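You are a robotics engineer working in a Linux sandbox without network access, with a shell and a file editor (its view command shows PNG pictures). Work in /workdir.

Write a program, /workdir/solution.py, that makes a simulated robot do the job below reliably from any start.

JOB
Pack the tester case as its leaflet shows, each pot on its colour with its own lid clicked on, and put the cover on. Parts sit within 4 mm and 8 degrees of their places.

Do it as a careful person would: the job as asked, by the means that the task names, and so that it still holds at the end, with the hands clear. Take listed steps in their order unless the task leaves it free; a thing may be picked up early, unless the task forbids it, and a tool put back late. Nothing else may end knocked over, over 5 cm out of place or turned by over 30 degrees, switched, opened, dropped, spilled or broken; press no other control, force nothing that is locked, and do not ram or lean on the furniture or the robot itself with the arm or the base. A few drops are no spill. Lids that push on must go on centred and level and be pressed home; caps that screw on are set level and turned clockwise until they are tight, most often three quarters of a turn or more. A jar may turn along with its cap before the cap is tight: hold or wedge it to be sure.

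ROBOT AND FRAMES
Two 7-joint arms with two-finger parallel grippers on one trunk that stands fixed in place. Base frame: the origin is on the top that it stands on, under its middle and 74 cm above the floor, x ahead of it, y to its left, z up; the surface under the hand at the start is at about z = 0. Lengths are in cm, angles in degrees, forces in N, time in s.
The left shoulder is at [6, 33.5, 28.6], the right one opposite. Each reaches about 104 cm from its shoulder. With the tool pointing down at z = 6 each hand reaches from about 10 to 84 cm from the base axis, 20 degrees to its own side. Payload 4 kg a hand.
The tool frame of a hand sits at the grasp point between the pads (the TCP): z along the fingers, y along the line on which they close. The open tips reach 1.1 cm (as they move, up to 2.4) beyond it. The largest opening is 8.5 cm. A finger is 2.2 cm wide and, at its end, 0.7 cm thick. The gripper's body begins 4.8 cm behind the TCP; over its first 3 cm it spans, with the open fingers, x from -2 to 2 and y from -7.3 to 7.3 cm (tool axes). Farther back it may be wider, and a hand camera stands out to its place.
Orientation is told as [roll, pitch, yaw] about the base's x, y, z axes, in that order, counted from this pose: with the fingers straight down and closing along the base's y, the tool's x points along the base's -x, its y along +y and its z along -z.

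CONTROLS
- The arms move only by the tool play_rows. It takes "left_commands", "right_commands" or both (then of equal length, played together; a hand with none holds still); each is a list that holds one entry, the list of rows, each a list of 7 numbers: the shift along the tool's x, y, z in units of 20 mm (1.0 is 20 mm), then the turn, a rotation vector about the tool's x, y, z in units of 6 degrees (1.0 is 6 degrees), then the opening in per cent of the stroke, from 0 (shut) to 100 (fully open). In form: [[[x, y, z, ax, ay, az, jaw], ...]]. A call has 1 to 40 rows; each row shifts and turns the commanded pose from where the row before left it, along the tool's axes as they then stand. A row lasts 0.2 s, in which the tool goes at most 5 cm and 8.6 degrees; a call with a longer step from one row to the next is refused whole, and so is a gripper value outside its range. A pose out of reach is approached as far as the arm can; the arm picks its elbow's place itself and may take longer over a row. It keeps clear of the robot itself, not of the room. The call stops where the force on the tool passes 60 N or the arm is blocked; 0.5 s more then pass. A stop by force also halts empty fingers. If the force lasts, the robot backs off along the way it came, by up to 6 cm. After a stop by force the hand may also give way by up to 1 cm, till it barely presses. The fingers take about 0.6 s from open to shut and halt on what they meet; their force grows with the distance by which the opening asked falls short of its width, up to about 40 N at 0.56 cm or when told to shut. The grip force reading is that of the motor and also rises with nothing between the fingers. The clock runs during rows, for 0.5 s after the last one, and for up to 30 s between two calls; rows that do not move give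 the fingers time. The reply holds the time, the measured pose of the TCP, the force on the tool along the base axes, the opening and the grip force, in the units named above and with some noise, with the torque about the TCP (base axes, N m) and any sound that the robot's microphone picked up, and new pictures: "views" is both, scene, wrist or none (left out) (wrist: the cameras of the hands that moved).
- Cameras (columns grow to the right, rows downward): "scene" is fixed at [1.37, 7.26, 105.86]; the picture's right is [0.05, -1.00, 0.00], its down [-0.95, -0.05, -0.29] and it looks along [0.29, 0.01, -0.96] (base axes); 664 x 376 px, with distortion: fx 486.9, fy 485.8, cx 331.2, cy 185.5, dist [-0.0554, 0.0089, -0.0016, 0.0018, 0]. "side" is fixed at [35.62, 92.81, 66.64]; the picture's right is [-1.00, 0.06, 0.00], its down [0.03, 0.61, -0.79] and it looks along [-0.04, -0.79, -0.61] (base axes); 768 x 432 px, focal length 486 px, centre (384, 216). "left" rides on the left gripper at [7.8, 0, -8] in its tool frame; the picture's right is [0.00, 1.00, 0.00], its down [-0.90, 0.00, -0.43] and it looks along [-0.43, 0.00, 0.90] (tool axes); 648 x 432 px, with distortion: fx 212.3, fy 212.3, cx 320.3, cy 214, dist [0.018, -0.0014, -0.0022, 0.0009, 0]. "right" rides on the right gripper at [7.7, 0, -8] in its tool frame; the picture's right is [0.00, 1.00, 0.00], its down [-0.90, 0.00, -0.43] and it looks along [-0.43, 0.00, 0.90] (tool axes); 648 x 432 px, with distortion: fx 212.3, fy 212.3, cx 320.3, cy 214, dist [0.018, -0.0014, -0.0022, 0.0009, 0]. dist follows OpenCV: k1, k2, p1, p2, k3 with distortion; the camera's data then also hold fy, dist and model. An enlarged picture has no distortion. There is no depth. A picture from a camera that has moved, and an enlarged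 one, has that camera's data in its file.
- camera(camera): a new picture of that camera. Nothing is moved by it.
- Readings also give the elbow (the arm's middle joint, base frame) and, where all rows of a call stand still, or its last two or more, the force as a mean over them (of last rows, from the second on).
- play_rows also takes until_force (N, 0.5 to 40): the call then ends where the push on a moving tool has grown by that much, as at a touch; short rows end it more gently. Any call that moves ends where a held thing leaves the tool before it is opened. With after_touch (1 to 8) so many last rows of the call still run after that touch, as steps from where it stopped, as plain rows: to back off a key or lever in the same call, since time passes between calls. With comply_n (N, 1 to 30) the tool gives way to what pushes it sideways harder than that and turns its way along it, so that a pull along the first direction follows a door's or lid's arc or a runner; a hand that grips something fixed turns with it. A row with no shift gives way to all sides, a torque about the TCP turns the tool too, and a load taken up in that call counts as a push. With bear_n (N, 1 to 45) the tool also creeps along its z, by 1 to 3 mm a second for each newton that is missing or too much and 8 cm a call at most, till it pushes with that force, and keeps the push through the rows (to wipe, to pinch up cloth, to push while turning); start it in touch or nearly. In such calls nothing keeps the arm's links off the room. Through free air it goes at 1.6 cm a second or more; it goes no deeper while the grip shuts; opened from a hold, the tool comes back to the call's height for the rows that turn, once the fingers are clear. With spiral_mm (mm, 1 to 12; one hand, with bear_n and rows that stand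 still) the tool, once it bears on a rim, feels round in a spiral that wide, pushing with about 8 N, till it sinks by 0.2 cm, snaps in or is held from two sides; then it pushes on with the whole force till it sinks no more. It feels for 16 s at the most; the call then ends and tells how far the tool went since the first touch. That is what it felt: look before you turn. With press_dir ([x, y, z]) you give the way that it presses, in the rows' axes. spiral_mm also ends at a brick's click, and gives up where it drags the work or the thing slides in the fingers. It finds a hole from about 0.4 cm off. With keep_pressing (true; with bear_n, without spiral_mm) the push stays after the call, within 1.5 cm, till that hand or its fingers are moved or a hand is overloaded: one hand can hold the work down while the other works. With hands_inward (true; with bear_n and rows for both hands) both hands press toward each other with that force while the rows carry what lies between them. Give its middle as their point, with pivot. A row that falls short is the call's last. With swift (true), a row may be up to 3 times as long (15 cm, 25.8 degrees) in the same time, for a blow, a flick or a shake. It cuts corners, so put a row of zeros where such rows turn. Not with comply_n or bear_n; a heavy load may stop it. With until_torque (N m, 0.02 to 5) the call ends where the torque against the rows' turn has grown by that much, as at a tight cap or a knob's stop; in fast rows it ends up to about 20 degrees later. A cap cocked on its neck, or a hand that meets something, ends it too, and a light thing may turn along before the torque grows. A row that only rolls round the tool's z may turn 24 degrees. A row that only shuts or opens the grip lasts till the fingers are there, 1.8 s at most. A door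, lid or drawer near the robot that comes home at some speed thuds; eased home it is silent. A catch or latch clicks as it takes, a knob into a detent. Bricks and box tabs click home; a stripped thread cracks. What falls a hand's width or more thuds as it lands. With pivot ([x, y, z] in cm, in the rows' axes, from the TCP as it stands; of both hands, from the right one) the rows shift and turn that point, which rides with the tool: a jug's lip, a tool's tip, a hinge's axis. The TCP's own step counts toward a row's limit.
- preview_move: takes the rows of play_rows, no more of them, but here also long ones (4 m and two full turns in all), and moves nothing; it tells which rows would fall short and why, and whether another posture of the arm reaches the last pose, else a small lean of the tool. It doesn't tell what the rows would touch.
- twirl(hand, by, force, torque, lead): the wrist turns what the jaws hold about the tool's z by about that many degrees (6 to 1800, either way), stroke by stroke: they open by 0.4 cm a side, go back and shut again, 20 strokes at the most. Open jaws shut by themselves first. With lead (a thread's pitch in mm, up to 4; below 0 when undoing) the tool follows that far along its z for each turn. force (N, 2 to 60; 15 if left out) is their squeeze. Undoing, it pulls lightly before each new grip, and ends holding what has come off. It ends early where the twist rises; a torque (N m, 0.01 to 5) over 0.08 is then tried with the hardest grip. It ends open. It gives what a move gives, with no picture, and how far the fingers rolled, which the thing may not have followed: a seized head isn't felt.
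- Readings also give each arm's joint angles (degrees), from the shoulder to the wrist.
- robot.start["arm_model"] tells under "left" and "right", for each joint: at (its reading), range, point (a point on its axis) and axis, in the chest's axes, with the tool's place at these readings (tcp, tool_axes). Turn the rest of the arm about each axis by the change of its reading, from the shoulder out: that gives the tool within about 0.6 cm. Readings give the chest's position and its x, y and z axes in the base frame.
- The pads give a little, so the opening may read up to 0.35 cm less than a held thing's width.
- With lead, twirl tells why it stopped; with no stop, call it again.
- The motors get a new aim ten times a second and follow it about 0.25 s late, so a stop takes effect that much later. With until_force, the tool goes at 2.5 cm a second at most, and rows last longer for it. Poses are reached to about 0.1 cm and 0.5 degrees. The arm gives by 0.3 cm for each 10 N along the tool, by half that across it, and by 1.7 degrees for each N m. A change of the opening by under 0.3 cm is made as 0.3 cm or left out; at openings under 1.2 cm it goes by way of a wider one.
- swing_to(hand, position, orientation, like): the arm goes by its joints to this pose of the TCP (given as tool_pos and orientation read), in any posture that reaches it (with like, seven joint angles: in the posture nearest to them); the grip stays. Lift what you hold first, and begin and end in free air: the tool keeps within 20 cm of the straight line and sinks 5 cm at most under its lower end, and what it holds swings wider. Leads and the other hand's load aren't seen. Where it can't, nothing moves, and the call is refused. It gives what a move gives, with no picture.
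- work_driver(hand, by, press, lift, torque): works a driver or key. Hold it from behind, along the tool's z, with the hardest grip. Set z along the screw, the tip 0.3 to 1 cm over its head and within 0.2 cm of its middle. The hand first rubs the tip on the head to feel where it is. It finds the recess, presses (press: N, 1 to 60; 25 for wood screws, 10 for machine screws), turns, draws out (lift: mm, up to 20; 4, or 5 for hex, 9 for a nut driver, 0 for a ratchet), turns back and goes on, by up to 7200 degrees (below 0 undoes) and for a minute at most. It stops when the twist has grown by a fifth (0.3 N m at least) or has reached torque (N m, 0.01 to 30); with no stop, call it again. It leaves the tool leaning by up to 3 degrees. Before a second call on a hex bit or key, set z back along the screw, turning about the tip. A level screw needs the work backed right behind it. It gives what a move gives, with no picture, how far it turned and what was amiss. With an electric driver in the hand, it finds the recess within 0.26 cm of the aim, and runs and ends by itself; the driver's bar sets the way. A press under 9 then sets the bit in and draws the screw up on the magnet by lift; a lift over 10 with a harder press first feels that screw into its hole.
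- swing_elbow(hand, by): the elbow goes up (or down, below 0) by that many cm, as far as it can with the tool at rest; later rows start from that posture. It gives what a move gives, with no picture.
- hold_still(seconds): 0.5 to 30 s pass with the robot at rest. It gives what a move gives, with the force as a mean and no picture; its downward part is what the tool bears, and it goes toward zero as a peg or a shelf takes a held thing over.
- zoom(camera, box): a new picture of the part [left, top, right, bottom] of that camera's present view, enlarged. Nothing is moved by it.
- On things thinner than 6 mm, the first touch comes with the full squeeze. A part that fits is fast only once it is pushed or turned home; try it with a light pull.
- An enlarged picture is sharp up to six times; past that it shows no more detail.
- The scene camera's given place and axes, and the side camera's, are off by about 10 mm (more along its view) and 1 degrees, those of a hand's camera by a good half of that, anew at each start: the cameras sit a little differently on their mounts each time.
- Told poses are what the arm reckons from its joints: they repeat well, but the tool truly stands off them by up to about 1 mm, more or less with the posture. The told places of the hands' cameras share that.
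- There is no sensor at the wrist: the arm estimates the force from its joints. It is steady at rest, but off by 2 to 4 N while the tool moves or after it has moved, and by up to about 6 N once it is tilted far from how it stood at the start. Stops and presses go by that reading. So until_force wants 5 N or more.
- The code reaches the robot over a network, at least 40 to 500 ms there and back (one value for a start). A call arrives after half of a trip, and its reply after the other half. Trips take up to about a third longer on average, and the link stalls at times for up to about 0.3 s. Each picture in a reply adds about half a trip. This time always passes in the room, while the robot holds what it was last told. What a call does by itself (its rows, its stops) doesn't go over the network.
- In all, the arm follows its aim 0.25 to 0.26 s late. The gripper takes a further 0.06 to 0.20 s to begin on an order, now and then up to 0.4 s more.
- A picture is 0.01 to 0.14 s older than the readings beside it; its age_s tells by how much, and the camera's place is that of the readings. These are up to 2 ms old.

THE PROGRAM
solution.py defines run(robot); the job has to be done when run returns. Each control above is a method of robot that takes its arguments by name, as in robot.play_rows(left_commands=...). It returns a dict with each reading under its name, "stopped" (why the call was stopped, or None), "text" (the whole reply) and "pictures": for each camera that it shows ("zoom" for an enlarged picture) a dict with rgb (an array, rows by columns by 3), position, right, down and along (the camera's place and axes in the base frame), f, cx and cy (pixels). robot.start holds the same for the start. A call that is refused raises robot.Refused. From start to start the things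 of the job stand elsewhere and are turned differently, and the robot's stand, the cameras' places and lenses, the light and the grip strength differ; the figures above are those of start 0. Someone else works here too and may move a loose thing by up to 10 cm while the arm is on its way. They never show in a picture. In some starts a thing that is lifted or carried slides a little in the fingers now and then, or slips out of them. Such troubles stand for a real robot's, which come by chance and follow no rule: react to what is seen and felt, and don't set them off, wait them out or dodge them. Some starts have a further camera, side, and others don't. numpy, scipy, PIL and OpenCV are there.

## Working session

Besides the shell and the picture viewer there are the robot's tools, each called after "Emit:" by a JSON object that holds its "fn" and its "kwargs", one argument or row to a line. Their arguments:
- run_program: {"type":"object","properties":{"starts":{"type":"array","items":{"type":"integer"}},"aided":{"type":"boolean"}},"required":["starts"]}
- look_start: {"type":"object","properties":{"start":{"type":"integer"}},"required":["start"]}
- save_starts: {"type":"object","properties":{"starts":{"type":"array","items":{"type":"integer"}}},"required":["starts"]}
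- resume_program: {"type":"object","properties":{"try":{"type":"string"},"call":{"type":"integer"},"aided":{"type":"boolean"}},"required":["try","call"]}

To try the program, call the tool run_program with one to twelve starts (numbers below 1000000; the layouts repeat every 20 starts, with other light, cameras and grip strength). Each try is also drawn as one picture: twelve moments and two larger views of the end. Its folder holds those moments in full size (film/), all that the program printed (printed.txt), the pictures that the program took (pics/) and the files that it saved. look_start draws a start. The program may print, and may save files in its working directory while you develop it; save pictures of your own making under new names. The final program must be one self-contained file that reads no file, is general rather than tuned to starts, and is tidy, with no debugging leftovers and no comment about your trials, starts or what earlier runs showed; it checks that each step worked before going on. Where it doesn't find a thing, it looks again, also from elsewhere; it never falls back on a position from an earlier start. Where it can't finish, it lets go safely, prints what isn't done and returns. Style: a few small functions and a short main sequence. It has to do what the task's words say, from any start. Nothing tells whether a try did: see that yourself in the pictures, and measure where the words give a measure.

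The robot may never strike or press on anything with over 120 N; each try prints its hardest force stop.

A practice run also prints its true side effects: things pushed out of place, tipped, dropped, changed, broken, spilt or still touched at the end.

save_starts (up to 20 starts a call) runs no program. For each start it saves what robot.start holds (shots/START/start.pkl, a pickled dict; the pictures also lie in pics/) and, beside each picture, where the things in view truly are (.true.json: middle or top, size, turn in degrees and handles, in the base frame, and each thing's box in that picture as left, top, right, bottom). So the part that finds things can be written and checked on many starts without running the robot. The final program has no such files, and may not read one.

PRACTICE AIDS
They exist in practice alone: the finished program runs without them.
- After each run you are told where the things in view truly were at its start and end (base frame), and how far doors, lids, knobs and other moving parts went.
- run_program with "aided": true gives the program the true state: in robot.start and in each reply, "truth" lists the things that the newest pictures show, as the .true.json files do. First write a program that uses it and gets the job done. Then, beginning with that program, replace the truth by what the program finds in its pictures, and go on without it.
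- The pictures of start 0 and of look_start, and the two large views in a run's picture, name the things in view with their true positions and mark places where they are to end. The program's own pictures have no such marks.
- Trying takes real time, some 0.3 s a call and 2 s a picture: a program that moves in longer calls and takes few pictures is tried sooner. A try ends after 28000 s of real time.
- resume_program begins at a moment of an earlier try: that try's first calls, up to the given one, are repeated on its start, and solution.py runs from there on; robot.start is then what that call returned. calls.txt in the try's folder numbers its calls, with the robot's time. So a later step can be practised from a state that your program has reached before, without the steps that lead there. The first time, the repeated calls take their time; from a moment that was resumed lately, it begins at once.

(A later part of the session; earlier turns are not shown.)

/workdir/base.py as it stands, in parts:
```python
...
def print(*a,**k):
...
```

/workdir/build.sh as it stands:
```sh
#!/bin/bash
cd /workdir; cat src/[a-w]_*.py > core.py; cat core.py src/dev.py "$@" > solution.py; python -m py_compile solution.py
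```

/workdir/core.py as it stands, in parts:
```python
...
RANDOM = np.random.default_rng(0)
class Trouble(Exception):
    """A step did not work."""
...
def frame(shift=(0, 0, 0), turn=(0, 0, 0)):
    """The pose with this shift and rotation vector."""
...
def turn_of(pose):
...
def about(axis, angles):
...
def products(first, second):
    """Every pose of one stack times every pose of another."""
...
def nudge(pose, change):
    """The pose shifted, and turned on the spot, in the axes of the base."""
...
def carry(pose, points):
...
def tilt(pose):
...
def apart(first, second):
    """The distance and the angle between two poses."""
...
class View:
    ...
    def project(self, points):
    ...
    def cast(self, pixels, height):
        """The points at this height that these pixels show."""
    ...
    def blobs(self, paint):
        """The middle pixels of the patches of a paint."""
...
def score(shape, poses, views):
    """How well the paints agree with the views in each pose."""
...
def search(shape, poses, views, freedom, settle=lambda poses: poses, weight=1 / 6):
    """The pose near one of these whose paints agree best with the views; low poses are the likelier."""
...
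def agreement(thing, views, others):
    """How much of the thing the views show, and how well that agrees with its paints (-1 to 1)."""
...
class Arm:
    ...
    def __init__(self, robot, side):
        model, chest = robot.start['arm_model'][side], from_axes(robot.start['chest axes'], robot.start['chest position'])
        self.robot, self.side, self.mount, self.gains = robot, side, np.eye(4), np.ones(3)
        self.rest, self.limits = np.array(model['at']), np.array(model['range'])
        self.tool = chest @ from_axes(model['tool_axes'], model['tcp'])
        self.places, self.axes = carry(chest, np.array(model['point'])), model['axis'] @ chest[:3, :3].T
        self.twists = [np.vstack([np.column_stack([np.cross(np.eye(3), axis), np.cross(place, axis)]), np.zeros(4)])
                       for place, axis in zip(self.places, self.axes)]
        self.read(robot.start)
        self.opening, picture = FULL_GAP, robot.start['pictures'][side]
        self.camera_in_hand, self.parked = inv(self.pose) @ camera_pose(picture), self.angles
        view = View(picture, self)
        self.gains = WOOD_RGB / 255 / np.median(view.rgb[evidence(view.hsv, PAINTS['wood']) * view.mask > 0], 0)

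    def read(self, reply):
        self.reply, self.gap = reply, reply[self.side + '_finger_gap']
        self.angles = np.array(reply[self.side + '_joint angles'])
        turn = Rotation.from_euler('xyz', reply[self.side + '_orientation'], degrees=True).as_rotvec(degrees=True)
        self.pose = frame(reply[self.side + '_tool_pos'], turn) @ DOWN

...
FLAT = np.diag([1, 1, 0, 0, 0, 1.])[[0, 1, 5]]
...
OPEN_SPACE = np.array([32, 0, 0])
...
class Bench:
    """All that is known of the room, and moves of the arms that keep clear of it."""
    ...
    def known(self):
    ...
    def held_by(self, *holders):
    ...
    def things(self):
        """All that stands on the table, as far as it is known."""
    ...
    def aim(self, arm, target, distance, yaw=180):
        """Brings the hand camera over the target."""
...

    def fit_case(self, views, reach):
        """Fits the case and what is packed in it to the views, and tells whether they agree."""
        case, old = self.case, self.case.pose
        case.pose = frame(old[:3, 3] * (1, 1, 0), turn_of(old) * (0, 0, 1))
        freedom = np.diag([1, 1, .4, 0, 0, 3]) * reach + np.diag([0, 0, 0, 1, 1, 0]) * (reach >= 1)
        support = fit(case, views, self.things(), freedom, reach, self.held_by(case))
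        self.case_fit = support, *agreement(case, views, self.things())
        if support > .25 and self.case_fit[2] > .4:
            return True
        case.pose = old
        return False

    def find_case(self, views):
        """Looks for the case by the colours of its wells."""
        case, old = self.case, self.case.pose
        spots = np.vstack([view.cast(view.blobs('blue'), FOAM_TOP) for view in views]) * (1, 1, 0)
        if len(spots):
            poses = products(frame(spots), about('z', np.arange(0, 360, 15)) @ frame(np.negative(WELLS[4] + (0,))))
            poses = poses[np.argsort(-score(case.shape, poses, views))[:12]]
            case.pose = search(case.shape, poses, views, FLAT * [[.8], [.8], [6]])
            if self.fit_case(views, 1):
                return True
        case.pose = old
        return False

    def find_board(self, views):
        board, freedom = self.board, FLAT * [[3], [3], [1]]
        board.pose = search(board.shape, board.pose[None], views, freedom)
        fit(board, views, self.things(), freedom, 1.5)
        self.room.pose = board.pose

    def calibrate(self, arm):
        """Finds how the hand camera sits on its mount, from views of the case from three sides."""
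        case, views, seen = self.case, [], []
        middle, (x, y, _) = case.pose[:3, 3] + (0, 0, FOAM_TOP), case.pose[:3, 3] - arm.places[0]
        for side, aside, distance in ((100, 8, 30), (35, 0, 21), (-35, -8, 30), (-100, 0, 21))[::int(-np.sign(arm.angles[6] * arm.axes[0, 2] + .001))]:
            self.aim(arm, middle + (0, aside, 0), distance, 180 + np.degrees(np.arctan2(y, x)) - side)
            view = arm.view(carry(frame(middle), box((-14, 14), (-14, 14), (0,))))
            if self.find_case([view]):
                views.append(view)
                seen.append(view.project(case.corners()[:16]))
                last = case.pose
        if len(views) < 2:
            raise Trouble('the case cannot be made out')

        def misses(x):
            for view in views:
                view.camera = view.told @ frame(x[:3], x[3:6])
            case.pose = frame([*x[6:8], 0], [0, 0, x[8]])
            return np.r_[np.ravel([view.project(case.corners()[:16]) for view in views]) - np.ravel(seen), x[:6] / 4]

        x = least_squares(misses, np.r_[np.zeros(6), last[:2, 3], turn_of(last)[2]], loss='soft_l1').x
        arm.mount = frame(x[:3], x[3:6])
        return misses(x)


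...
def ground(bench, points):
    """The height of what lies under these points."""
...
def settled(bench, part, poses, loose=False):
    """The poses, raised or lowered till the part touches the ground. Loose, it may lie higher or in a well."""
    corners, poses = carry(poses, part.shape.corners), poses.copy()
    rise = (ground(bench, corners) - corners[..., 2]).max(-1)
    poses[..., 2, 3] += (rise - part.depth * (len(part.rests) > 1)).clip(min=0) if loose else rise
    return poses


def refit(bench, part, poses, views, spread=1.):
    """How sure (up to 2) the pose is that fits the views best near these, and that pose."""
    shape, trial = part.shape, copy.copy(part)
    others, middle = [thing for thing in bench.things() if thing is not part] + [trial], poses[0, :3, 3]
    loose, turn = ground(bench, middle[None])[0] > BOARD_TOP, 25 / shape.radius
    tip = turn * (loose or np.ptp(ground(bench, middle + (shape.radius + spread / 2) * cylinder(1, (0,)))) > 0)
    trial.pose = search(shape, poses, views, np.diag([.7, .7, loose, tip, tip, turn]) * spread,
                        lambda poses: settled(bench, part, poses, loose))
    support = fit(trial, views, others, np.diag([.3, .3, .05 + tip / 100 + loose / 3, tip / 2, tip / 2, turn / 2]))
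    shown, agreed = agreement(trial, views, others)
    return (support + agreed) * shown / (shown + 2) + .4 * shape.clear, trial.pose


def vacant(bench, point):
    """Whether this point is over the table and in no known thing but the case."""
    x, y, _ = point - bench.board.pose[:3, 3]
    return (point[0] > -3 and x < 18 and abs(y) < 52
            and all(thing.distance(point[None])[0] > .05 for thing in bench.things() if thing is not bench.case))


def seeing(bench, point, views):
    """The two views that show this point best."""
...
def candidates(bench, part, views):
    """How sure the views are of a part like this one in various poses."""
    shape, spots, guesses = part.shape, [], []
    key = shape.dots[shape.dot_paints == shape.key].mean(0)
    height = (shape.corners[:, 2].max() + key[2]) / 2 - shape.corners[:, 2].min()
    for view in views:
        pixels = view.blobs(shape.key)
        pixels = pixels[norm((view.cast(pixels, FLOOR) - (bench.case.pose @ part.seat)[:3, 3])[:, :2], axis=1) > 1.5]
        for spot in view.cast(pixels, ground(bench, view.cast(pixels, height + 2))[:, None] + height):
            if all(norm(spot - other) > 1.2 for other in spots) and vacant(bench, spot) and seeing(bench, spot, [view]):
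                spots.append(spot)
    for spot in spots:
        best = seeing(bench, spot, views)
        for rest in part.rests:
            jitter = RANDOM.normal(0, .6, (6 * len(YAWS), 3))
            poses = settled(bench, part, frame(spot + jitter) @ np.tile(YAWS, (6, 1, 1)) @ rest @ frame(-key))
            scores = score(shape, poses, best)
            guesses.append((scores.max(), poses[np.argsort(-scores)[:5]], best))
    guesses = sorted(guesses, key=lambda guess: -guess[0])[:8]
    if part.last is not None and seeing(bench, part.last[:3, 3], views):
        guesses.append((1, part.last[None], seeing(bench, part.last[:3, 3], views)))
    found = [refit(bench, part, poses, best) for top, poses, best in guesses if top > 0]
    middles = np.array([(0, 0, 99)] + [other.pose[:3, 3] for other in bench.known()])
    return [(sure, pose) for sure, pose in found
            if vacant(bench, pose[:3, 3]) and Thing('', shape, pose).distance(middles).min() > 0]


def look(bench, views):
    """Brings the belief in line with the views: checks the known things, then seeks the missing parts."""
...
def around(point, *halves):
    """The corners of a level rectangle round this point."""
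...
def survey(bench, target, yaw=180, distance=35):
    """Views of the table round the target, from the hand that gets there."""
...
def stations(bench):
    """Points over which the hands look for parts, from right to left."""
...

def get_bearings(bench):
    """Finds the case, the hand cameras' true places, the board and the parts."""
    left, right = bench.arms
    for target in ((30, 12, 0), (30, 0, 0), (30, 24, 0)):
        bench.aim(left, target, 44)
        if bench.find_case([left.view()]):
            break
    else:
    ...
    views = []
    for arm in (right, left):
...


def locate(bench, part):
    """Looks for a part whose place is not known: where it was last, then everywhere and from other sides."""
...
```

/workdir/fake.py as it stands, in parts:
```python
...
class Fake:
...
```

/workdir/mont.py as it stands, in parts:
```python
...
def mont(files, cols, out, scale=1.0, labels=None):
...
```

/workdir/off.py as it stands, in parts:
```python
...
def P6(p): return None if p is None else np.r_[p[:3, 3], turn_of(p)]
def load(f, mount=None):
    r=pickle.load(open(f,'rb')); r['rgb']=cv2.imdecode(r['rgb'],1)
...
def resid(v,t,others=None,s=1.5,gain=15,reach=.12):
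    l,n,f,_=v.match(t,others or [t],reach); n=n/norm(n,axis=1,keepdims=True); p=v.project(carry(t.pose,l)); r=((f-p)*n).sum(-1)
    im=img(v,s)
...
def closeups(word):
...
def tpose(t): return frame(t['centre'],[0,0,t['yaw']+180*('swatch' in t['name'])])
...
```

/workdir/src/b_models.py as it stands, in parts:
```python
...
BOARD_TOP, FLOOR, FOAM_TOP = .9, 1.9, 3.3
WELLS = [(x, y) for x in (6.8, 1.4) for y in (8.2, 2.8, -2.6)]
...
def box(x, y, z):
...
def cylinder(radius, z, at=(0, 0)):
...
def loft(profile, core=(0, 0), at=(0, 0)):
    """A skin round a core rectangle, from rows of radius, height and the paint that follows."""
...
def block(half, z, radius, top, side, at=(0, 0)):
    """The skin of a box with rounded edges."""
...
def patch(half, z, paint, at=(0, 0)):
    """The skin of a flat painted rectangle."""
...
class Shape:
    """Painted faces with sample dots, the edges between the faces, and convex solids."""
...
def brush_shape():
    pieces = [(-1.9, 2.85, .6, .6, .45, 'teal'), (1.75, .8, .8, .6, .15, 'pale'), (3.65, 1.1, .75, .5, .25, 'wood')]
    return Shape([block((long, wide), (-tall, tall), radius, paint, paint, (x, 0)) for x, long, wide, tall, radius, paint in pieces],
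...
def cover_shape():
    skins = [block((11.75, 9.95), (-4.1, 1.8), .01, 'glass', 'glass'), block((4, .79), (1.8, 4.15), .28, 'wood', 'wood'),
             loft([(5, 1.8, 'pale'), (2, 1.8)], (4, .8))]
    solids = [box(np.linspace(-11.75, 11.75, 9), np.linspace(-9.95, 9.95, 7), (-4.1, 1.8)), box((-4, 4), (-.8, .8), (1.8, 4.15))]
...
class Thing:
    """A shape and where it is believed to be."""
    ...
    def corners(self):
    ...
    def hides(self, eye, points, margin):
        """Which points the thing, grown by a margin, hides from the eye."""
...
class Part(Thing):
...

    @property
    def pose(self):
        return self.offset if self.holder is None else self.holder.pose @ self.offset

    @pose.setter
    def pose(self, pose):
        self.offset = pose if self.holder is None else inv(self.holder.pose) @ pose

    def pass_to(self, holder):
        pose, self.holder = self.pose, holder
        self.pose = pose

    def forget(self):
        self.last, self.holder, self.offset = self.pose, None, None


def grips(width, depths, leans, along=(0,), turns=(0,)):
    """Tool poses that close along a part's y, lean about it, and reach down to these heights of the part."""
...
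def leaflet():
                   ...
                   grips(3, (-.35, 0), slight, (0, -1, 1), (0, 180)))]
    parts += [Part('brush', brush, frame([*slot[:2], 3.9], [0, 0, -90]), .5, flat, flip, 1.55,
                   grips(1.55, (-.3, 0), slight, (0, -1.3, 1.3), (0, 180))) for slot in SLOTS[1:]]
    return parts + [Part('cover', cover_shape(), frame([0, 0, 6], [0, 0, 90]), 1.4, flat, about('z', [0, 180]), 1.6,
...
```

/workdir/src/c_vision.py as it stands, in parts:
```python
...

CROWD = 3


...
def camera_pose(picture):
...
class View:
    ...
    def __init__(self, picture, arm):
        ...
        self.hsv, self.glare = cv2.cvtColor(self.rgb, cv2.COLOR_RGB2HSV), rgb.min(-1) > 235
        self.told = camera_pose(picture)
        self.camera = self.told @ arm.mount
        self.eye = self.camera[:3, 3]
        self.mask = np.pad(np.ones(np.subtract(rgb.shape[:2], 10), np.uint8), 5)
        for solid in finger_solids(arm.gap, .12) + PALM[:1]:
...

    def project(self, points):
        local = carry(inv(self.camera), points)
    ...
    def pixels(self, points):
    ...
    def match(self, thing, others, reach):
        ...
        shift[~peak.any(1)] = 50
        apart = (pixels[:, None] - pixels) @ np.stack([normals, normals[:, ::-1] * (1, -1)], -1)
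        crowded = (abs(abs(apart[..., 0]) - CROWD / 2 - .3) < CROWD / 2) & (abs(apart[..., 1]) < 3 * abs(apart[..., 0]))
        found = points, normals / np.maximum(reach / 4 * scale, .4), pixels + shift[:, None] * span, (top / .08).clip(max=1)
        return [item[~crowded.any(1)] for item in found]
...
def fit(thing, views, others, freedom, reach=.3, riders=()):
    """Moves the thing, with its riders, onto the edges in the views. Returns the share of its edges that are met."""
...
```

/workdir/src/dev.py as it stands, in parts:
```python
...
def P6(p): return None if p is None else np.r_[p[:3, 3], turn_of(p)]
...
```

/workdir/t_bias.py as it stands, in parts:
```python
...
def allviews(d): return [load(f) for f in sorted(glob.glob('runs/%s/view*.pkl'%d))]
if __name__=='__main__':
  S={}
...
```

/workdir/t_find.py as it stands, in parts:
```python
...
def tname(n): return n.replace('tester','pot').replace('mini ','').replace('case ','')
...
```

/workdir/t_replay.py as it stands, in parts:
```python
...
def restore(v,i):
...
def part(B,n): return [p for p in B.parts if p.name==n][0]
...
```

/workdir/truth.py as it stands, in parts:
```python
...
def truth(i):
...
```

View /workdir/tmp/a.png

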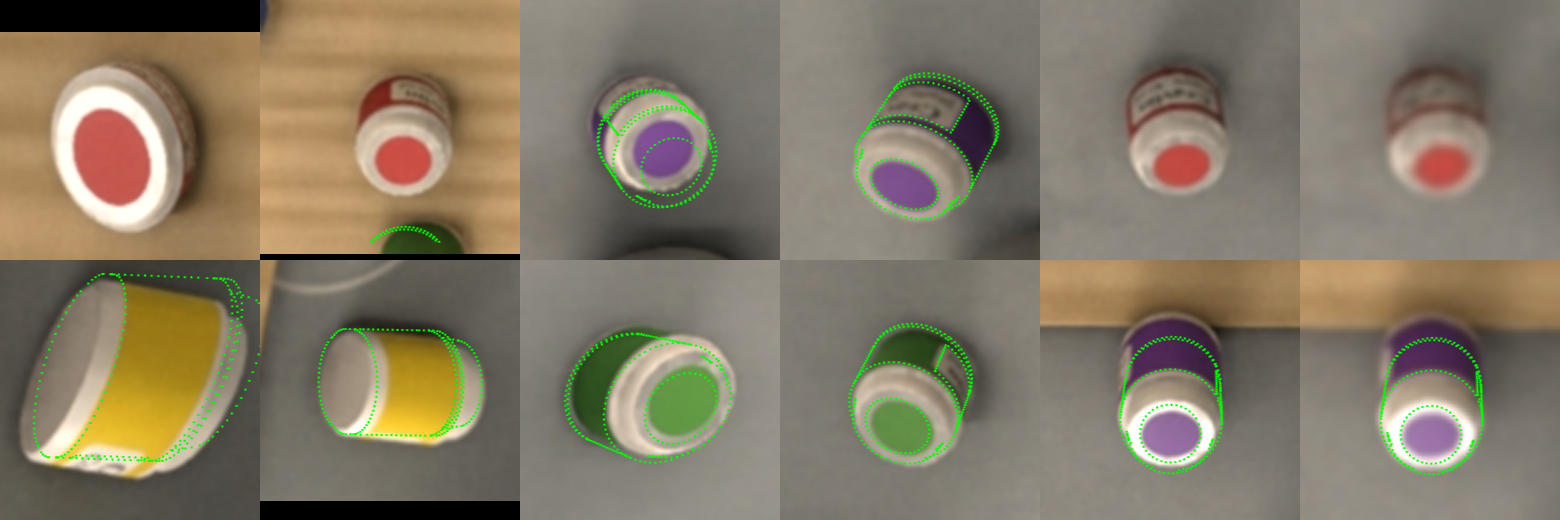

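```bash
cd /workdir && cat > tmp/s5.py <<'E'
import sys; sys.path.insert(0,'.')
from t_replay import *
from t_find import tname
def startviews(d):
    vs=[]
    for f in sorted(glob.glob('runs/%s/view*.pkl'%d)):
        r=pickle.load(open(f,'rb'))
        if r['tag']!='start': return vs,load(f)
        vs.append(load(f))
for d in ['012_start7','012_start19','012_start0','012_start3']:
    i=int(d.split('start')[1]); vs,nx=startviews(d); B=restore(nx,i); c0=B.case.pose; keep=[]
    for p in B.parts: p.holder=None; p.offset=None
    for v in vs[2:]:
        v.camera=v.told; v.eye=v.camera[:3,3]; B.case.pose=c0
        sh=agreement(B.case,[v],B.things())[0]
        ok=B.find_case([v])
        print(v.file[-7:-4],v.side,round(v.f),round(sh),ok,np.round(B.case_fit,2),P6(B.case.pose)) if d.endswith('7') else 0
        if ok and B.case_fit[1]>60: keep.append((v,v.project(B.case.corners()[:16]),B.case_fit[0]))
    for w in (.25,3,8):
      def misses(x):
        B.case.pose=frame([*x[12:14],0],[0,0,x[14]]); out=[]
        for v,seen,s in keep:
            k=6*(v.side=='right'); v.camera=v.told@frame(x[k:k+3],x[k+3:k+6]); out.append((v.project(B.case.corners()[:16])-seen)*300/v.f)
        return np.r_[np.ravel(out),x[:12]*w]
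      r=least_squares(misses,np.r_[np.zeros(12),c0[:2,3],0],loss='soft_l1'); x=r.x
      print(d,w,len(keep),x[:6],x[6:12],x[12:],'rms',np.round(np.sqrt((misses(x)[:-12].reshape(len(keep),-1)**2).mean(1)),1))
    print('  was',[P6([v for v in vs if v.side==s][-1].rec['mount']) for s in ('left','right')])
E
python tmp/s5.py
```

```text
002 left 212 112 True [  0.93 112.34   0.88] [31.37 15.52 -0.62  0.01 -0.41 -0.13]
003 right 219 107 True [  0.65 106.8    0.9 ] [32.24 15.04 -0.13  0.23 -0.98  0.61]
004 right 295 108 True [  0.92 110.35   0.97] [32.02 14.28 -0.64 -0.34 -0.34  0.75]
005 right 218 111 True [  0.91 110.75   0.92] [30.88 14.59 -0.65 -0.32  0.16  0.78]
006 right 254 111 True [  0.92 111.2    0.89] [30.72 15.7  -0.61 -0.01  0.03  0.76]
007 right 212 80 True [ 0.86 79.6   1.  ] [30.3  14.79 -0.47 -0.44  0.09  0.55]
008 right 437 34 False [ 0.16 97.48 -0.34] [31.73 15.39  0.    0.    0.   -0.12]
009 right 212 7 True [0.49 4.03 1.  ] [-436.79   93.16    0.3     0.32   -0.13  145.02]
010 right 365 0 False [0.49 4.03 1.  ] [31.73 15.39  0.    0.    0.   -0.12]
011 left 242 110 True [  0.95 110.17   0.97] [32.11 15.65 -0.68  0.02 -0.12 -0.23]
012 left 218 110 True [  0.89 109.59   0.96] [31.68 15.85 -0.67  0.03 -0.25 -0.27]
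013 left 425 109 True [  0.92 108.7    0.92] [31.28 15.48 -0.62  0.02 -0.2  -0.2 ]
014 left 218 111 True [  0.94 111.15   0.96] [31.42 15.04 -0.67 -0.07 -0.08 -0.21]
015 left 212 22 True [ 0.88 31.51  1.  ] [31.25 15.44 -0.59 -0.26 -0.14 -0.28]
016 left 433 10 False [ 0.88 31.51  1.  ] [31.73 15.39  0.    0.    0.   -0.12]
017 left 212 107 True [  0.94 107.19   0.98] [31.28 15.6  -0.61 -0.1  -0.13 -0.25]
018 left 433 106 True [  0.92 105.6    0.97] [31.25 15.58 -0.59  0.15 -0.04 -0.2 ]
019 left 212 85 True [ 0.37 84.8   0.9 ] [31.18 15.94 -0.15  0.23  0.25 -3.92]
020 left 433 41 True [ 0.48 46.4   0.88] [31.04 16.14 -0.05  0.95  0.24 -3.44]
012_start7 0.25 13 [ 0.15 -0.16 -0.8  -0.07  0.09 -0.36] [-0.06 -0.39 -0.9   0.6  -0.56  0.49] [31.68 15.35  0.06] rms [0.7 7.  0.3 1.3 0.8 0.4 1.1 0.5 0.3 0.9 0.3 0.4 5.3]
012_start7 3 13 [ 0.15 -0.16 -0.8  -0.06  0.1  -0.35] [-0.07 -0.39 -0.9   0.59 -0.55  0.5 ] [31.68 15.35  0.06] rms [0.7 7.  0.3 1.3 0.7 0.4 1.1 0.5 0.3 0.9 0.3 0.4 5.3]
012_start7 8 13 [ 0.14 -0.14 -0.79 -0.03  0.1  -0.33] [-0.07 -0.4  -0.9   0.58 -0.54  0.49] [31.68 15.35  0.05] rms [0.7 7.  0.4 1.3 0.7 0.4 1.1 0.6 0.3 0.8 0.3 0.3 5.3]
  was [array([ 0.1 , -0.12, -0.79,  0.02,  0.03, -0.08]), array([-0.28, -0.23, -0.73,  0.69,  0.39, -0.74])]
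012_start19 0.25 13 [ 0.32  0.4   0.48 -0.45 -0.06  0.15] [ 0.13  0.08 -0.44  0.03  0.34 -0.09] [31.71 15.42  0.07] rms [0.6 0.5 0.5 0.5 0.5 0.2 0.6 0.3 0.3 0.3 0.2 0.2 0.5]
012_start19 3 13 [ 0.32  0.4   0.48 -0.44 -0.06  0.15] [ 0.13  0.08 -0.44  0.03  0.34 -0.09] [31.71 15.42  0.07] rms [0.6 0.5 0.5 0.5 0.5 0.3 0.6 0.3 0.3 0.3 0.2 0.2 0.5]
012_start19 8 13 [ 0.32  0.41  0.48 -0.44 -0.05  0.15] [ 0.13  0.07 -0.44  0.02  0.34 -0.09] [31.71 15.42  0.07] rms [0.6 0.5 0.5 0.5 0.5 0.3 0.6 0.3 0.3 0.3 0.2 0.2 0.5]
  was [array([ 0.32,  0.4 ,  0.5 , -0.42, -0.1 ,  0.19]), array([ 0.08,  0.14, -0.37,  0.05,  0.75, -0.73])]
012_start0 0.25 13 [ 0.42  0.68 -0.2  -0.54  0.29  0.35] [-0.22  0.26  0.38 -0.5   0.45 -0.24] [31.69 15.35  0.15] rms [0.4 0.5 0.8 0.3 0.5 0.7 3.3 0.7 0.8 0.6 0.2 0.5 8.9]
012_start0 3 13 [ 0.42  0.68 -0.2  -0.54  0.28  0.34] [-0.21  0.27  0.38 -0.49  0.45 -0.25] [31.69 15.35  0.15] rms [0.4 0.5 0.8 0.3 0.5 0.7 3.3 0.7 0.8 0.6 0.2 0.5 8.9]
012_start0 8 13 [ 0.43  0.69 -0.2  -0.53  0.26  0.33] [-0.2   0.27  0.38 -0.48  0.43 -0.25] [31.69 15.35  0.15] rms [0.5 0.4 0.8 0.3 0.6 0.7 3.3 0.7 0.8 0.6 0.2 0.4 8.8]
  was [array([ 0.35,  0.83, -0.19, -0.32,  0.27,  0.89]), array([-0.08,  0.29,  0.37, -0.45,  0.2 , -0.35])]
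012_start3 0.25 13 [-0.19 -0.41 -1.   -0.29  0.14  0.29] [-0.09  0.48 -0.07  0.05 -0.6   0.62] [31.62 10.36 -0.02] rms [0.3 0.7 0.8 0.6 0.9 0.1 0.8 0.6 0.4 1.1 0.3 0.4 7.9]
012_start3 3 13 [-0.18 -0.39 -0.99 -0.26  0.13  0.28] [-0.09  0.48 -0.08  0.05 -0.59  0.61] [31.62 10.36 -0.01] rms [0.3 0.7 0.8 0.7 0.9 0.1 0.8 0.6 0.4 1.1 0.3 0.4 7.9]
012_start3 8 13 [-0.15 -0.36 -0.99 -0.21  0.09  0.23] [-0.09  0.47 -0.08  0.03 -0.59  0.59] [31.62 10.36  0.02] rms [0.4 0.7 0.7 0.7 1.  0.1 0.8 0.6 0.5 1.1 0.3 0.3 7.9]
  was [array([-0.25, -0.43, -1.  , -0.34,  0.11,  0.57]), array([-0.1 ,  0.51, -0.06,  0.08, -0.66,  0.82])]
```

```bash
cd /workdir && cp -r src tmp/src_v1 && python - <<'E'
def sub(f,a,b):
    s=open(f).read(); assert s.count(a)==1,(f,a,s.count(a)); open(f,'w').write(s.replace(a,b))
V='src/c_vision.py'
sub(V,"""        self.told = camera_pose(picture)
        self.camera = self.told @ arm.mount
        self.eye = self.camera[:3, 3]
        self.mask""","""        self.arm, self.told = arm, camera_pose(picture)
        self.mask""")
sub(V,"""    def project(self, points):""","""    @property
    def camera(self):
        return self.told @ self.arm.mount

    @property
    def eye(self):
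        return self.camera[:3, 3]

    def dehazed(self, thing):
        \"\"\"This view without the milky veil that lies over the dark faces of the thing.\"\"\"
        at, view = self.pixels(carry(thing.pose, thing.shape.dots[thing.shape.dot_paints == 'dark'])), copy.copy(self)
        if self.mask[at].any():
            view.rgb = np.float32(np.clip((self.rgb - np.percentile(self.rgb[at][self.mask[at] > 0], 30, axis=0)) * 2.5 + .2, 0, 1))
            view.hsv = cv2.cvtColor(view.rgb, cv2.COLOR_RGB2HSV)
        return view

    def project(self, points):""")
sub(V,"""        apart = (pixels[:, None] - pixels) @ np.stack([normals, normals[:, ::-1] * (1, -1)], -1)
        crowded = (abs(abs(apart[..., 0]) - CROWD / 2 - .3) < CROWD / 2) & (abs(apart[..., 1]) < 3 * abs(apart[..., 0]))
""","""        across, beside = abs((pixels[:, None] - pixels) @ np.stack([normals, normals[:, ::-1] * (1, -1)], -1)).transpose(2, 0, 1)
        crowded = (across > .3) & (across < 3.3) & (beside < 3 * across)
""")
sub(V,"CROWD = 3\n","GOOD_FIT = .8\n")
s=open(V).read()
s+='''

def best_fit(thing, starts, *arguments):
    """Fits the thing from one start pose after another till it fits well, and keeps the best; the first is preferred."""
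    results = []
    for thing.pose in starts:
        support = fit(thing, *arguments)
        results.append((support - .04 * bool(results), support, thing.pose))
        if support > GOOD_FIT:
            break
    _, support, thing.pose = max(results, key=lambda result: result[0])
    return support


def scattered(pose, freedom, count):
    """The pose, and others round it."""
    return nudge(pose, np.vstack([0 * freedom[0], RANDOM.normal(0, 1, (count, len(freedom))) @ freedom]))
'''
open(V,'w').write(s)
M='src/b_models.py'
sub(M,"loft([(5, 1.8, 'pale'), (2, 1.8)], (4, .8))]","loft([(5, 1.8, 'pale'), (2, 1.8)], (4, .8)), patch((11.45, 9.65), -4.1, 'open')]")
sub(M,"pieces = [(-1.9, 2.85, .6, .6, .45, 'teal'), (1.75, .8, .8, .6, .15, 'pale'), (3.65, 1.1, .75, .5, .25, 'wood')]",
      "pieces = [(-1.91, 2.87, .61, .61, .45, 'teal'), (1.77, .81, .81, .61, .15, 'pale'), (3.68, 1.1, .76, .5, .25, 'wood')]")
sub(M,"flat, flip, 1.55,\n                   grips(1.55, (-.3, 0), slight, (0, -1.3, 1.3), (0, 180)))","flat, flip, 1.2,\n                   grips(1.2, (-.35, -.2), slight, (-.5, -1.5), (0, 180)))")
E
sed -i 's/^def load(f, mount=None):/def load(f, mount=None):/' off.py; ./build.sh
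cat > t_cover.py <<'E'
from t_held import *
def variants():
    out={}
    for name,extra in (('old',[]),('rim',[patch((11.45, 9.65), -4.1, 'open')])):
        skins = [block((11.75, 9.95), (-4.1, 1.8), .01, 'glass', 'glass'), block((4, .79), (1.8, 4.15), .28, 'wood', 'wood'),loft([(5, 1.8, 'pale'), (2, 1.8)], (4, .8))]+extra
        out[name]=Shape(skins,[box((-11.75,11.75),(-9.95,9.95),(-4.1,1.8)),box((-4, 4), (-.8, .8), (1.8, 4.15))],'wood',clear=True)
    return out
if __name__=='__main__':
    S=variants(); ims=[]
    data=[(v,tpose(t),t['tilt']) for v,t in closeups('cover')]
    for d,n in (('012_start0',100),):
        v=V(d,n); data.append((v,tpose([t for t in truth(0) if 'cover' in t['name']][0]),0))
    for v,p,tl in data:
        o=[]
        for name,s in S.items():
            th=Thing('',s,p); sup=fit(th,[v],[th],np.diag([.3,.3,.1,1,1,1]),.6); o.append(f'{name} {sup:.2f} {P6(inv(p)@th.pose)}')
        print(v.file[5:],round(v.f),tl,*o); ims.append(resid(v,th,None,1.2,5))
    mont(ims[-4:],2,'tmp/a.png')
E
python t_cover.py
```

```text
010_start10/view018.pkl 316 0 old 0.78 [-0.02  0.14 -0.07  0.16 -0.82  0.4 ] rim 0.45 [-0.04  0.11 -0.02  0.13 -0.14  0.65]
010_start12/view018.pkl 233 0 old 0.85 [ 0.03  0.07 -0.11 -0.23 -0.4   0.  ] rim 0.53 [ 0.03  0.07 -0.09 -0.1  -0.4   0.02]
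010_start13/view019.pkl 264 0 old 0.79 [ 0.06  0.01 -0.09  0.77 -0.37 -0.13] rim 0.51 [ 0.11 -0.01  0.   -0.07  0.18 -0.03]
010_start14/view019.pkl 218 3 old 0.67 [-0.09  0.13 -0.13  2.15  0.92  0.45] rim 0.45 [-0.07  0.13 -0.08  1.73  1.16  0.5 ]
010_start16/view019.pkl 250 0 old 0.86 [ 0.07  0.06 -0.03  0.18  0.36  0.52] rim 0.63 [ 0.05  0.06 -0.03  0.13  0.07  0.5 ]
010_start17/view018.pkl 250 0 old 0.80 [ 0.09  0.03 -0.02 -0.62  0.11  0.24] rim 0.49 [ 0.09  0.03 -0.05 -0.26  0.18  0.3 ]
010_start19/view018.pkl 218 0 old 0.79 [ 0.02 -0.08 -0.17  0.61  0.42  0.32] rim 0.49 [ 0.07 -0.08 -0.12  0.24  0.3   0.52]
010_start2/view018.pkl 306 3 old 0.73 [ 0.14  0.03 -0.01  2.05  1.75  0.19] rim 0.32 [0.12 0.03 0.02 1.01 1.37 0.51]
010_start3/view018.pkl 339 0 old 0.75 [-0.01  0.04 -0.09 -0.77  0.13 -0.19] rim 0.40 [ 0.    0.07  0.04  0.27  0.37 -0.33]
010_start5/view019.pkl 262 0 old 0.80 [-0.12 -0.02 -0.16 -0.25 -0.67 -0.25] rim 0.44 [-0.14 -0.06 -0.02 -0.02  0.44 -0.07]
010_start7/view019.pkl 242 0 old 0.79 [-0.12 -0.01 -0.11  0.95  0.11 -0.12] rim 0.45 [-0.23 -0.03 -0.03 -0.18 -0.57 -0.31]
010_start9/view019.pkl 271 0 old 0.72 [-0.07  0.13 -0.08 -0.87  0.08 -0.29] rim 0.44 [-0.05  0.15  0.   -0.03 -0.07 -0.3 ]
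012_start0/view100.pkl 218 0 old 0.71 [ 0.09  0.06 -0.05 -0.02 -0.4  -0.71] rim 0.53 [ 0.09  0.06 -0.01 -0.36 -0.03 -0.72]
```

View /workdir/tmp/a.png

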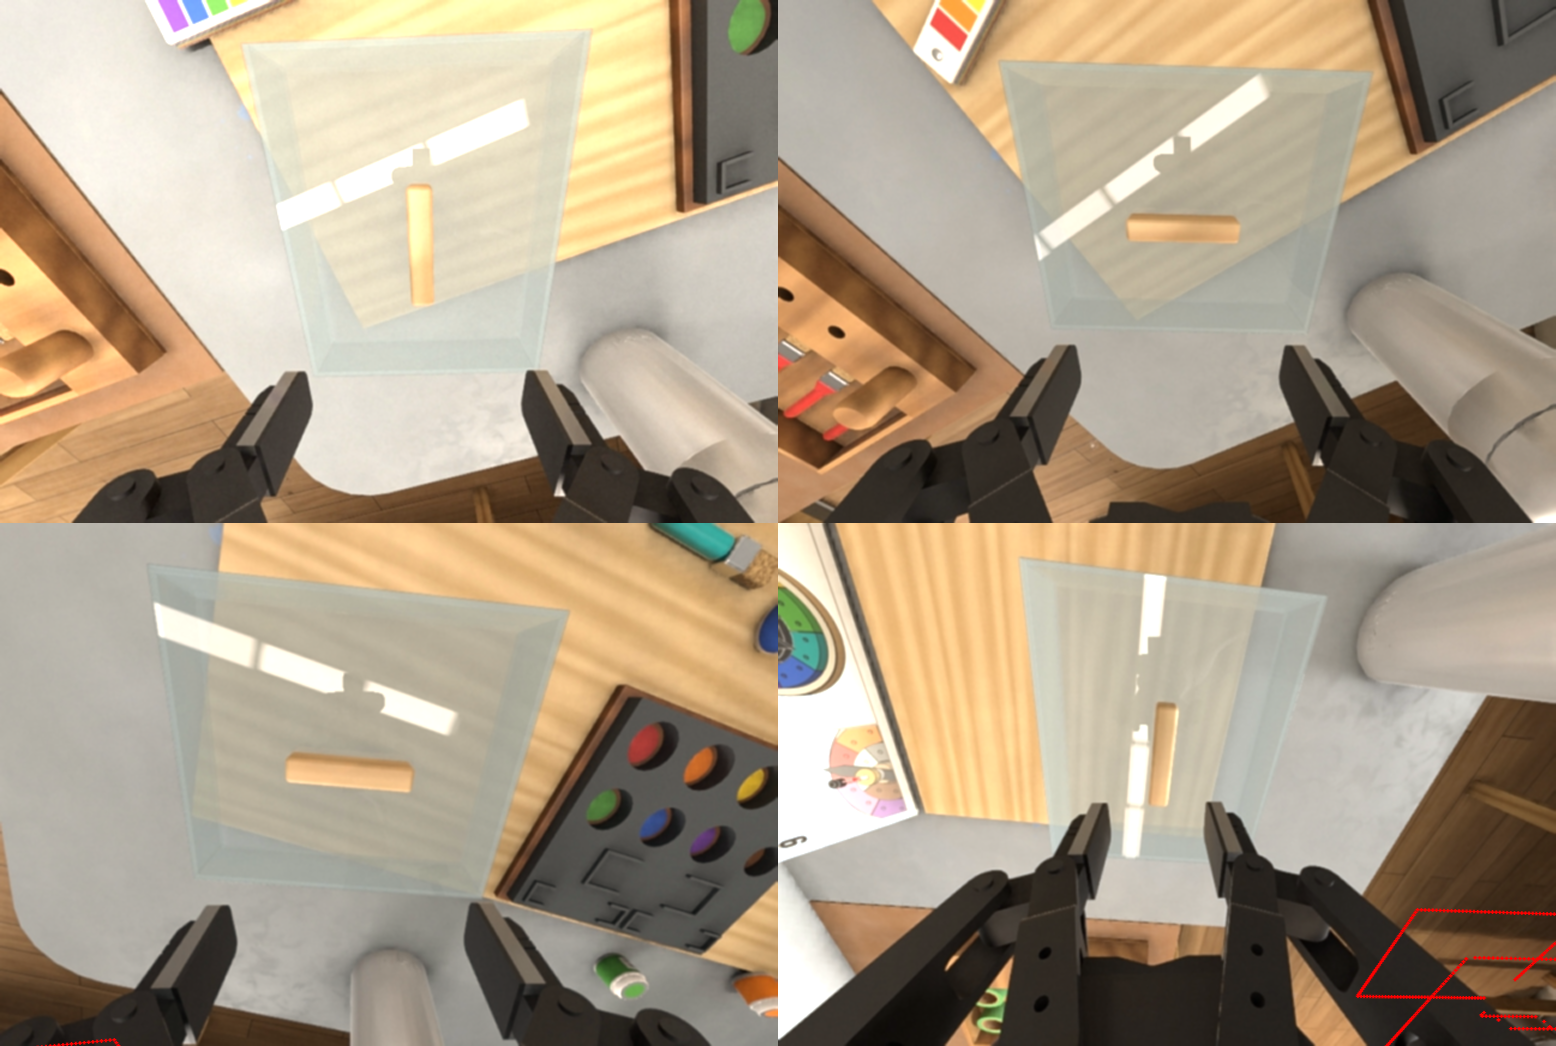

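```bash
cd /workdir && sed -i 's/p=v.project(carry(t.pose,l))/p=v.project(l)/' off.py && python - <<'E'
def sub(f,a,b):
    s=open(f).read(); assert s.count(a)==1,(f,a,s.count(a)); open(f,'w').write(s.replace(a,b))
def cut(f,a,b,new):
    s=open(f).read(); i=s.index(a); j=s.index(b,i) if b else len(s); open(f,'w').write(s[:i]+new+s[j:])
sub('src/b_models.py',", patch((11.45, 9.65), -4.1, 'open')]","]")
sub('src/d_arm.py',"""        self.read(robot.start)
""","""        self.snaps = 0
        self.read(robot.start)
""")
sub('src/d_arm.py',"""        self.angles = np.array(reply""","""        self.snaps += 'snap' in str(reply.get('heard'))
        self.angles = np.array(reply""")
E_='src/e_bench.py'
cut(E_,"    def fit_case(","    def find_board",'''    def fit_case(self, views, reach):
        """Fits the case and what is packed in it to the views. Returns how well it fits; 0 if it is not there."""
        case, old, cover = self.case, self.case.pose, self.parts[-1]
        if cover.pose is not None and cover.hides(views[0].eye, old[None, :3, 3], 0)[0]:
            views = [view.dehazed(case) for view in views]
        starts = scattered(frame(old[:3, 3] * (1, 1, 0), turn_of(old) * (0, 0, 1)), FLAT * [[1], [1], [3]] * reach, 4)
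        freedom = np.diag([1, 1, .4, 0, 0, 3]) * reach + np.diag([0, 0, 0, 1, 1, 0]) * (reach >= 1)
        support = best_fit(case, starts, views, self.things(), freedom, reach, self.held_by(case))
        self.case_fit = support, *agreement(case, views, self.things())
        if support > .35 and self.case_fit[2] > .4:
            return support
        case.pose = old
        return 0

    def find_case(self, views):
        """Looks for the case by the colours of its wells. Returns how well it fits; 0 if it is not found."""
        case, old = self.case, self.case.pose
        spots = np.vstack([view.cast(view.blobs('blue'), FOAM_TOP) for view in views]) * (1, 1, 0)
        spots = spots[norm(spots - OPEN_SPACE, axis=1) < 45]
        if len(spots):
            poses = products(frame(spots), about('z', np.arange(0, 360, 15)) @ frame(np.negative(WELLS[4] + (0,))))
            poses = poses[np.argsort(-score(case.shape, poses, views))[:12]]
            case.pose = search(case.shape, poses, views, FLAT * [[.8], [.8], [6]])
            support = self.fit_case(views, 1)
            if support > .5 and agreement(case, views, self.things())[0] > 40:
                return support
        case.pose = old
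        return 0

''')
cut(E_,"    def calibrate(",None,'''    def calibrate(self, views):
        """Finds how the hand cameras sit on their mounts, from their views of the case."""
        case = self.case
        seen = [(view, view.project(case.corners()[:16])) for view in views if self.find_case([view]) > .7]
        if min(sum(view.arm is arm for view, _ in seen) for arm in self.arms) < 2:
            raise Trouble('the case cannot be made out')

        def misses(x):
            for arm, (shift, turn) in zip(self.arms, x[3:].reshape(2, 2, 3)):
                arm.mount = frame(shift, turn)
            case.pose = frame([*x[:2], 0], [0, 0, x[2]])
            return np.r_[np.ravel([(view.project(case.corners()[:16]) - pixels) / view.f for view, pixels in seen]) * 300, x[3:] * 3]

        misses(least_squares(misses, np.r_[case.pose[:2, 3], turn_of(case.pose)[2], np.zeros(12)], loss='soft_l1').x)
''')
F='src/f_finding.py'
sub(F,"part.depth * (len(part.rests) > 1)","part.depth * (part.depth > 1)")
cut(F,"def refit(","def vacant",'''def sureness(bench, part, views, support):
    """From the share of its edges that are met and from its paints: how sure (up to 2) the part's pose is."""
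    shown, agreed = agreement(part, views, bench.things())
    return (support + agreed) * shown / (shown + 2) + .4 * part.shape.clear


def refit(bench, part, poses, views, spread=1.):
    """How sure the pose is that fits the views best near these, and that pose. At an edge the part may lean."""
    shape, old, middle = part.shape, part.pose, poses[0, :3, 3]
    ring, loose, turn = cylinder(1, (0,)), ground(bench, middle[None])[0] > BOARD_TOP, 25 / shape.radius
    uphill = ground(bench, middle + (shape.radius + spread / 2) * ring) @ ring
    tip = turn * (loose or norm(uphill) > .1)
    lean = np.r_[0, 0, 0, np.cross(uphill, (0, 0, 1))] * 2 * tip / (norm(uphill) + .01)
    results = []
    for amount in (0, 1, -1, 1, 0):
        part.pose = search(shape, nudge(poses, amount * lean), views, np.diag([.7, .7, loose, tip / 2, tip / 2, turn]) * spread,
                           lambda poses: settled(bench, part, poses, loose))
        freedom = np.diag([.3, .3, .05 + tip / 100 + loose / 3, tip / 2, tip / 2, turn / 2])
        support = fit(part, views, bench.things(), freedom, max(.3, shape.radius / 20))
        results.append((sureness(bench, part, views, support), support, part.pose))
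        if support > GOOD_FIT or results[0][0] < .4:
            break
    part.pose = old
    sure, _, pose = max(results, key=lambda result: result[0] + result[1])
    return sure, pose


''')
sub(F,'''def vacant(bench, point):
    """Whether this point is over the table and in no known thing but the case."""''','''def vacant(bench, point, margin=.05):
    """Whether this point is over the table and in no known thing but the case."""''')
sub(F,"[0] > .05 for thing","[0] > margin for thing")
sub(F,"for other in bench.known()])","for other in bench.known() if other.holder is None])")
sub(F,"if vacant(bench, pose[:3, 3]) and","if vacant(bench, pose[:3, 3], -.3) and")
cut(F,"def get_bearings","def locate",'''def circle_case(bench, arm):
    """Views of the case from four sides."""
    middle, (x, y, _), views = bench.case.pose[:3, 3], bench.case.pose[:3, 3] - arm.places[0], []
    sides = [(100, 30), (35, 21), (-35, 30), (-100, 21)]
    for side, distance in sides[::-1 if arm.angles[6] * arm.axes[0, 2] > 0 else 1]:
        bench.aim(arm, middle + (0, 0, FOAM_TOP), distance, 180 + np.degrees(np.arctan2(y, x)) - side)
        views.append(arm.view(around(middle + (0, 0, FOAM_TOP), 14)))
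    return views


def get_bearings(bench):
    """Finds the case, the hand cameras' true places, the board and the parts."""
    left, right = bench.arms
    for target in ((30, 12, 0), (30, 0, 0), (30, 24, 0)):
        bench.aim(left, target, 44)
        if bench.find_case([left.view()]):
            break
    else:
        raise Trouble('the case is not to be seen')
    bench.board.pose = bench.room.pose = frame(bench.case.pose[:3, 3] * (1, 1, 0) + (5.5, 0, 0))
    close, views = [], []
    for arm in (right, left):
        close += circle_case(bench, arm)
        for target in stations(bench):
            if (target[1] > -3) == (arm is left):
                views += survey(bench, target)
    bench.calibrate(views[::2] + close)
    bench.find_board(views[::2])
    look(bench, views)


''')
E
./build.sh; cat > t_survey.py <<'E'
# replays the start-up of recorded runs: calibration, board, look
from t_replay import *
from t_find import tname
import core
def startviews(d,B):
    vs=[]
    for f in sorted(glob.glob('runs/%s/view*.pkl'%d)):
        r=pickle.load(open(f,'rb'))
        if r['tag']!='start': break
        v=load(f); v.arm=B.arms[v.side=='right']; vs.append(v)
    return vs
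def replay(d):
    i=int(d.split('start')[1]); F=Fake(i%20); B=F.B=Bench(F); vs=startviews(d,B)[2:]
    t=time.time(); assert B.find_case(vs[:1]); B.board.pose=B.room.pose=frame(B.case.pose[:3,3]*(1,1,0)+(5.5,0,0))
    pairs=[(a,b) for a,b in zip(vs,vs[1:]) if a.f<213<b.f and norm(a.rec['pose']-b.rec['pose'])<.1]
    views=[v for p in pairs for v in p]; close=[v for v in vs[1:] if v not in views]
    B.calibrate(views[::2]+close); B.find_board(views[::2]); t1=time.time()-t
    return B,views,i,t1
def report(B,i):
    out=[]
    for t in truth(i%20):
        c=np.array(t['centre']); ps=[p for p in B.known() if p.name==tname(t['name'])]
        if not ps: out.append(f"MISSING {t['name']}"); continue
        p=min(ps,key=lambda p:norm(p.pose[:3,3]-c)); e=norm(p.pose[:3,3]-c); tl=tilt(p.pose); tl=min(tl,180-tl) if 'brush' in p.name else tl
        if e>.25 or abs(tl-t['tilt'])>5 or p.sure<1.1: out.append(f"{p.name} e{e:.2f} tilt {tl:.0f}/{t['tilt']} sure {p.sure:.2f}")
    return out
if __name__=='__main__':
    for d in sys.argv[1:]:
        B,views,i,t1=replay(d); t=time.time(); look(B,views)
        print(d,'t %.0f %.0f'%(t1,time.time()-t),'case',P6(B.case.pose)[[0,1,5]],report(B,i),[p.name for p in B.parts if p.pose is None],flush=True)
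E
(python t_survey.py 012_start7 012_start0 > tmp/o1 2>&1 & python t_survey.py 012_start19 012_start3 > tmp/o2 2>&1; wait); cat tmp/o1 tmp/o2
```

```text
012_start7 t 2 44 case [31.72 15.37 -0.06] ['orange lid e0.12 tilt 18/26 sure 1.78'] []
012_start0 t 2 45 case [31.7  15.34  0.11] ['brush e0.10 tilt 5/0 sure 1.43'] []
012_start19 t 1 43 case [31.71 15.42  0.04] ['red pot e0.71 tilt 90/0 sure 0.85', 'cover e0.30 tilt 0/0 sure 1.07'] []
012_start3 t 2 43 case [31.62 10.37 -0.06] ['green pot e0.30 tilt 4/0 sure 1.24', 'purple pot e0.66 tilt 0/20 sure 0.97', 'brush e0.26 tilt 0/0 sure 1.43', 'orange lid e0.40 tilt 15/24 sure 1.74'] []
```

```bash
cd /workdir && cat > tmp/s6.py <<'E'
import sys; sys.path.insert(0,'.')
from t_survey import *
import core
_r=core.refit
def spy(bench,part,poses,views,spread=1.):
    t=time.time(); r=_r(bench,part,poses,views,spread); print('   refit',P6(poses[0])[:3],round(tilt(poses[0])),'score %.2f'%score(part.shape,poses[:1],views)[0],'->',round(r[0],2),P6(r[1])[:3],round(tilt(r[1])),'%.2fs'%(time.time()-t)); return r
core.refit=spy
ims=[]
for d,n in (('012_start19','red pot'),('012_start3','purple pot')):
    B,views,i,_=replay(d); p=part(B,n); t=[t for t in truth(i) if tname(t['name'])==n][0]; print(t)
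    candidates(B,p,views); c=np.array(t['centre']); best=seeing(B,c,views)
    R=[]
    for yaw in range(0,360,30):
        p.pose=frame(c,[0,-t['tilt'],0])@about('z',yaw); sc=score(p.shape,p.pose[None],best)[0]; s=fit(p,best,B.things(),np.diag([.3,.3,.1,3,3,5])); R.append((sureness(B,p,best,s),s,sc,p.pose))
    r=max(R,key=lambda r:r[0]); print(np.round([x[:3] for x in R],2).T); p.pose=r[3]; print(P6(p.pose),tilt(p.pose))
    for v in best:
        q=v.project(c[None])[0]; rr=4*v.f/norm(v.eye-c); s=190/rr
        im=resid(v,p,B.things(),s,1); x,y=np.int32(q*s); ims.append(cv2.copyMakeBorder(im,190,190,190,190,0)[y:y+380,x:x+380])
    p.pose=None
mont(ims,4,'tmp/a.png')
E
python tmp/s6.py
```

```text
{'name': 'red tester', 'centre': [6.6, -22.5, 2.0], 'size': [3.6, 3.6, 4.0], 'yaw': 99.0, 'tilt': 0, 'foot_top_z': [0.0, 4.0]}
   refit [  6.78 -22.65   2.  ] 0 score 0.29 -> 0.4 [  6.61 -22.47   2.  ] 0 0.11s
   refit [  6.47 -22.38   2.  ] 0 score 0.27 -> 0.43 [  6.64 -22.51   2.  ] 0 0.60s
   refit [ 44.02 -27.17   2.7 ] 90 score 0.22 -> 0.45 [ 44.42 -28.27   1.79] 92 0.49s
   refit [  5.14 -24.13   2.  ] 180 score 0.16 -> 0.35 [  3.89 -23.86   2.01] 180 0.10s
   refit [  6.19 -22.38   1.8 ] 90 score 0.16 -> 0.81 [  5.92 -22.52   1.8 ] 90 0.51s
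   refit [48.14 47.94  2.9 ] 0 score 0.15 -> 0.66 [48.37 48.1   2.9 ] 0 0.55s
   refit [  7.28 -18.99   2.  ] 180 score 0.13 -> 0.22 [  6.16 -19.39   2.  ] 180 0.11s
   refit [  7.58 -19.16   2.  ] 180 score 0.13 -> 0.24 [  6.17 -19.39   2.  ] 180 0.13s
[[0.61 0.37 0.39 0.37 0.34 0.68 0.88 0.97 0.91 0.94 0.88 0.79]
 [0.29 0.   0.   0.   0.   0.38 0.62 0.71 0.66 0.64 0.62 0.5 ]
 [0.29 0.33 0.34 0.33 0.29 0.27 0.24 0.23 0.23 0.25 0.24 0.26]]
[   6.61  -22.46    2.     -0.05    0.21 -149.95] 0.1570452326423562
{'name': 'purple tester', 'centre': [19.0, -8.2, 2.4], 'size': [3.6, 3.6, 4.0], 'yaw': 97.0, 'tilt': 20, 'foot_top_z': [-0.1, 5.0]}
   refit [ 48.44 -16.82   2.9 ] 0 score 0.53 -> 1.32 [ 48.44 -16.65   2.93] 0 0.47s
   refit [ 48.41 -16.26   2.9 ] 0 score 0.51 -> 1.33 [ 48.44 -16.65   2.93] 0 0.47s
   refit [ 48.39 -16.58   2.7 ] 90 score 0.39 -> 0.84 [ 48.49 -16.49   2.7 ] 90 0.49s
   refit [47.7  35.87  2.9 ] 0 score 0.33 -> 0.8 [47.83 36.34  2.9 ] 0 0.42s
   refit [18.5  -8.31  2.  ] 0 score 0.33 -> 1.06 [18.59 -8.36  2.32] 5 0.74s
   refit [47.88 36.03  2.9 ] 0 score 0.25 -> 0.79 [47.83 36.33  2.91] 0 0.36s
   refit [55.1  50.79  2.9 ] 0 score 0.23 -> 0.69 [54.88 50.76  3.22] 8 0.48s
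   refit [ 48.28 -16.58   2.9 ] 180 score 0.19 -> 1.12 [ 48.41 -16.65   2.88] 180 0.16s
[[1.13 1.16 1.21 1.14 1.08 0.99 1.04 1.08 1.16 1.13 1.01 1.09]
 [0.83 0.78 0.76 0.74 0.77 0.74 0.84 0.82 0.85 0.86 0.82 0.81]
 [0.25 0.32 0.37 0.31 0.26 0.18 0.17 0.21 0.27 0.25 0.22 0.25]]
[ 18.93  -8.25   2.47 -10.67 -17.02  58.53] 19.215650490555348
```

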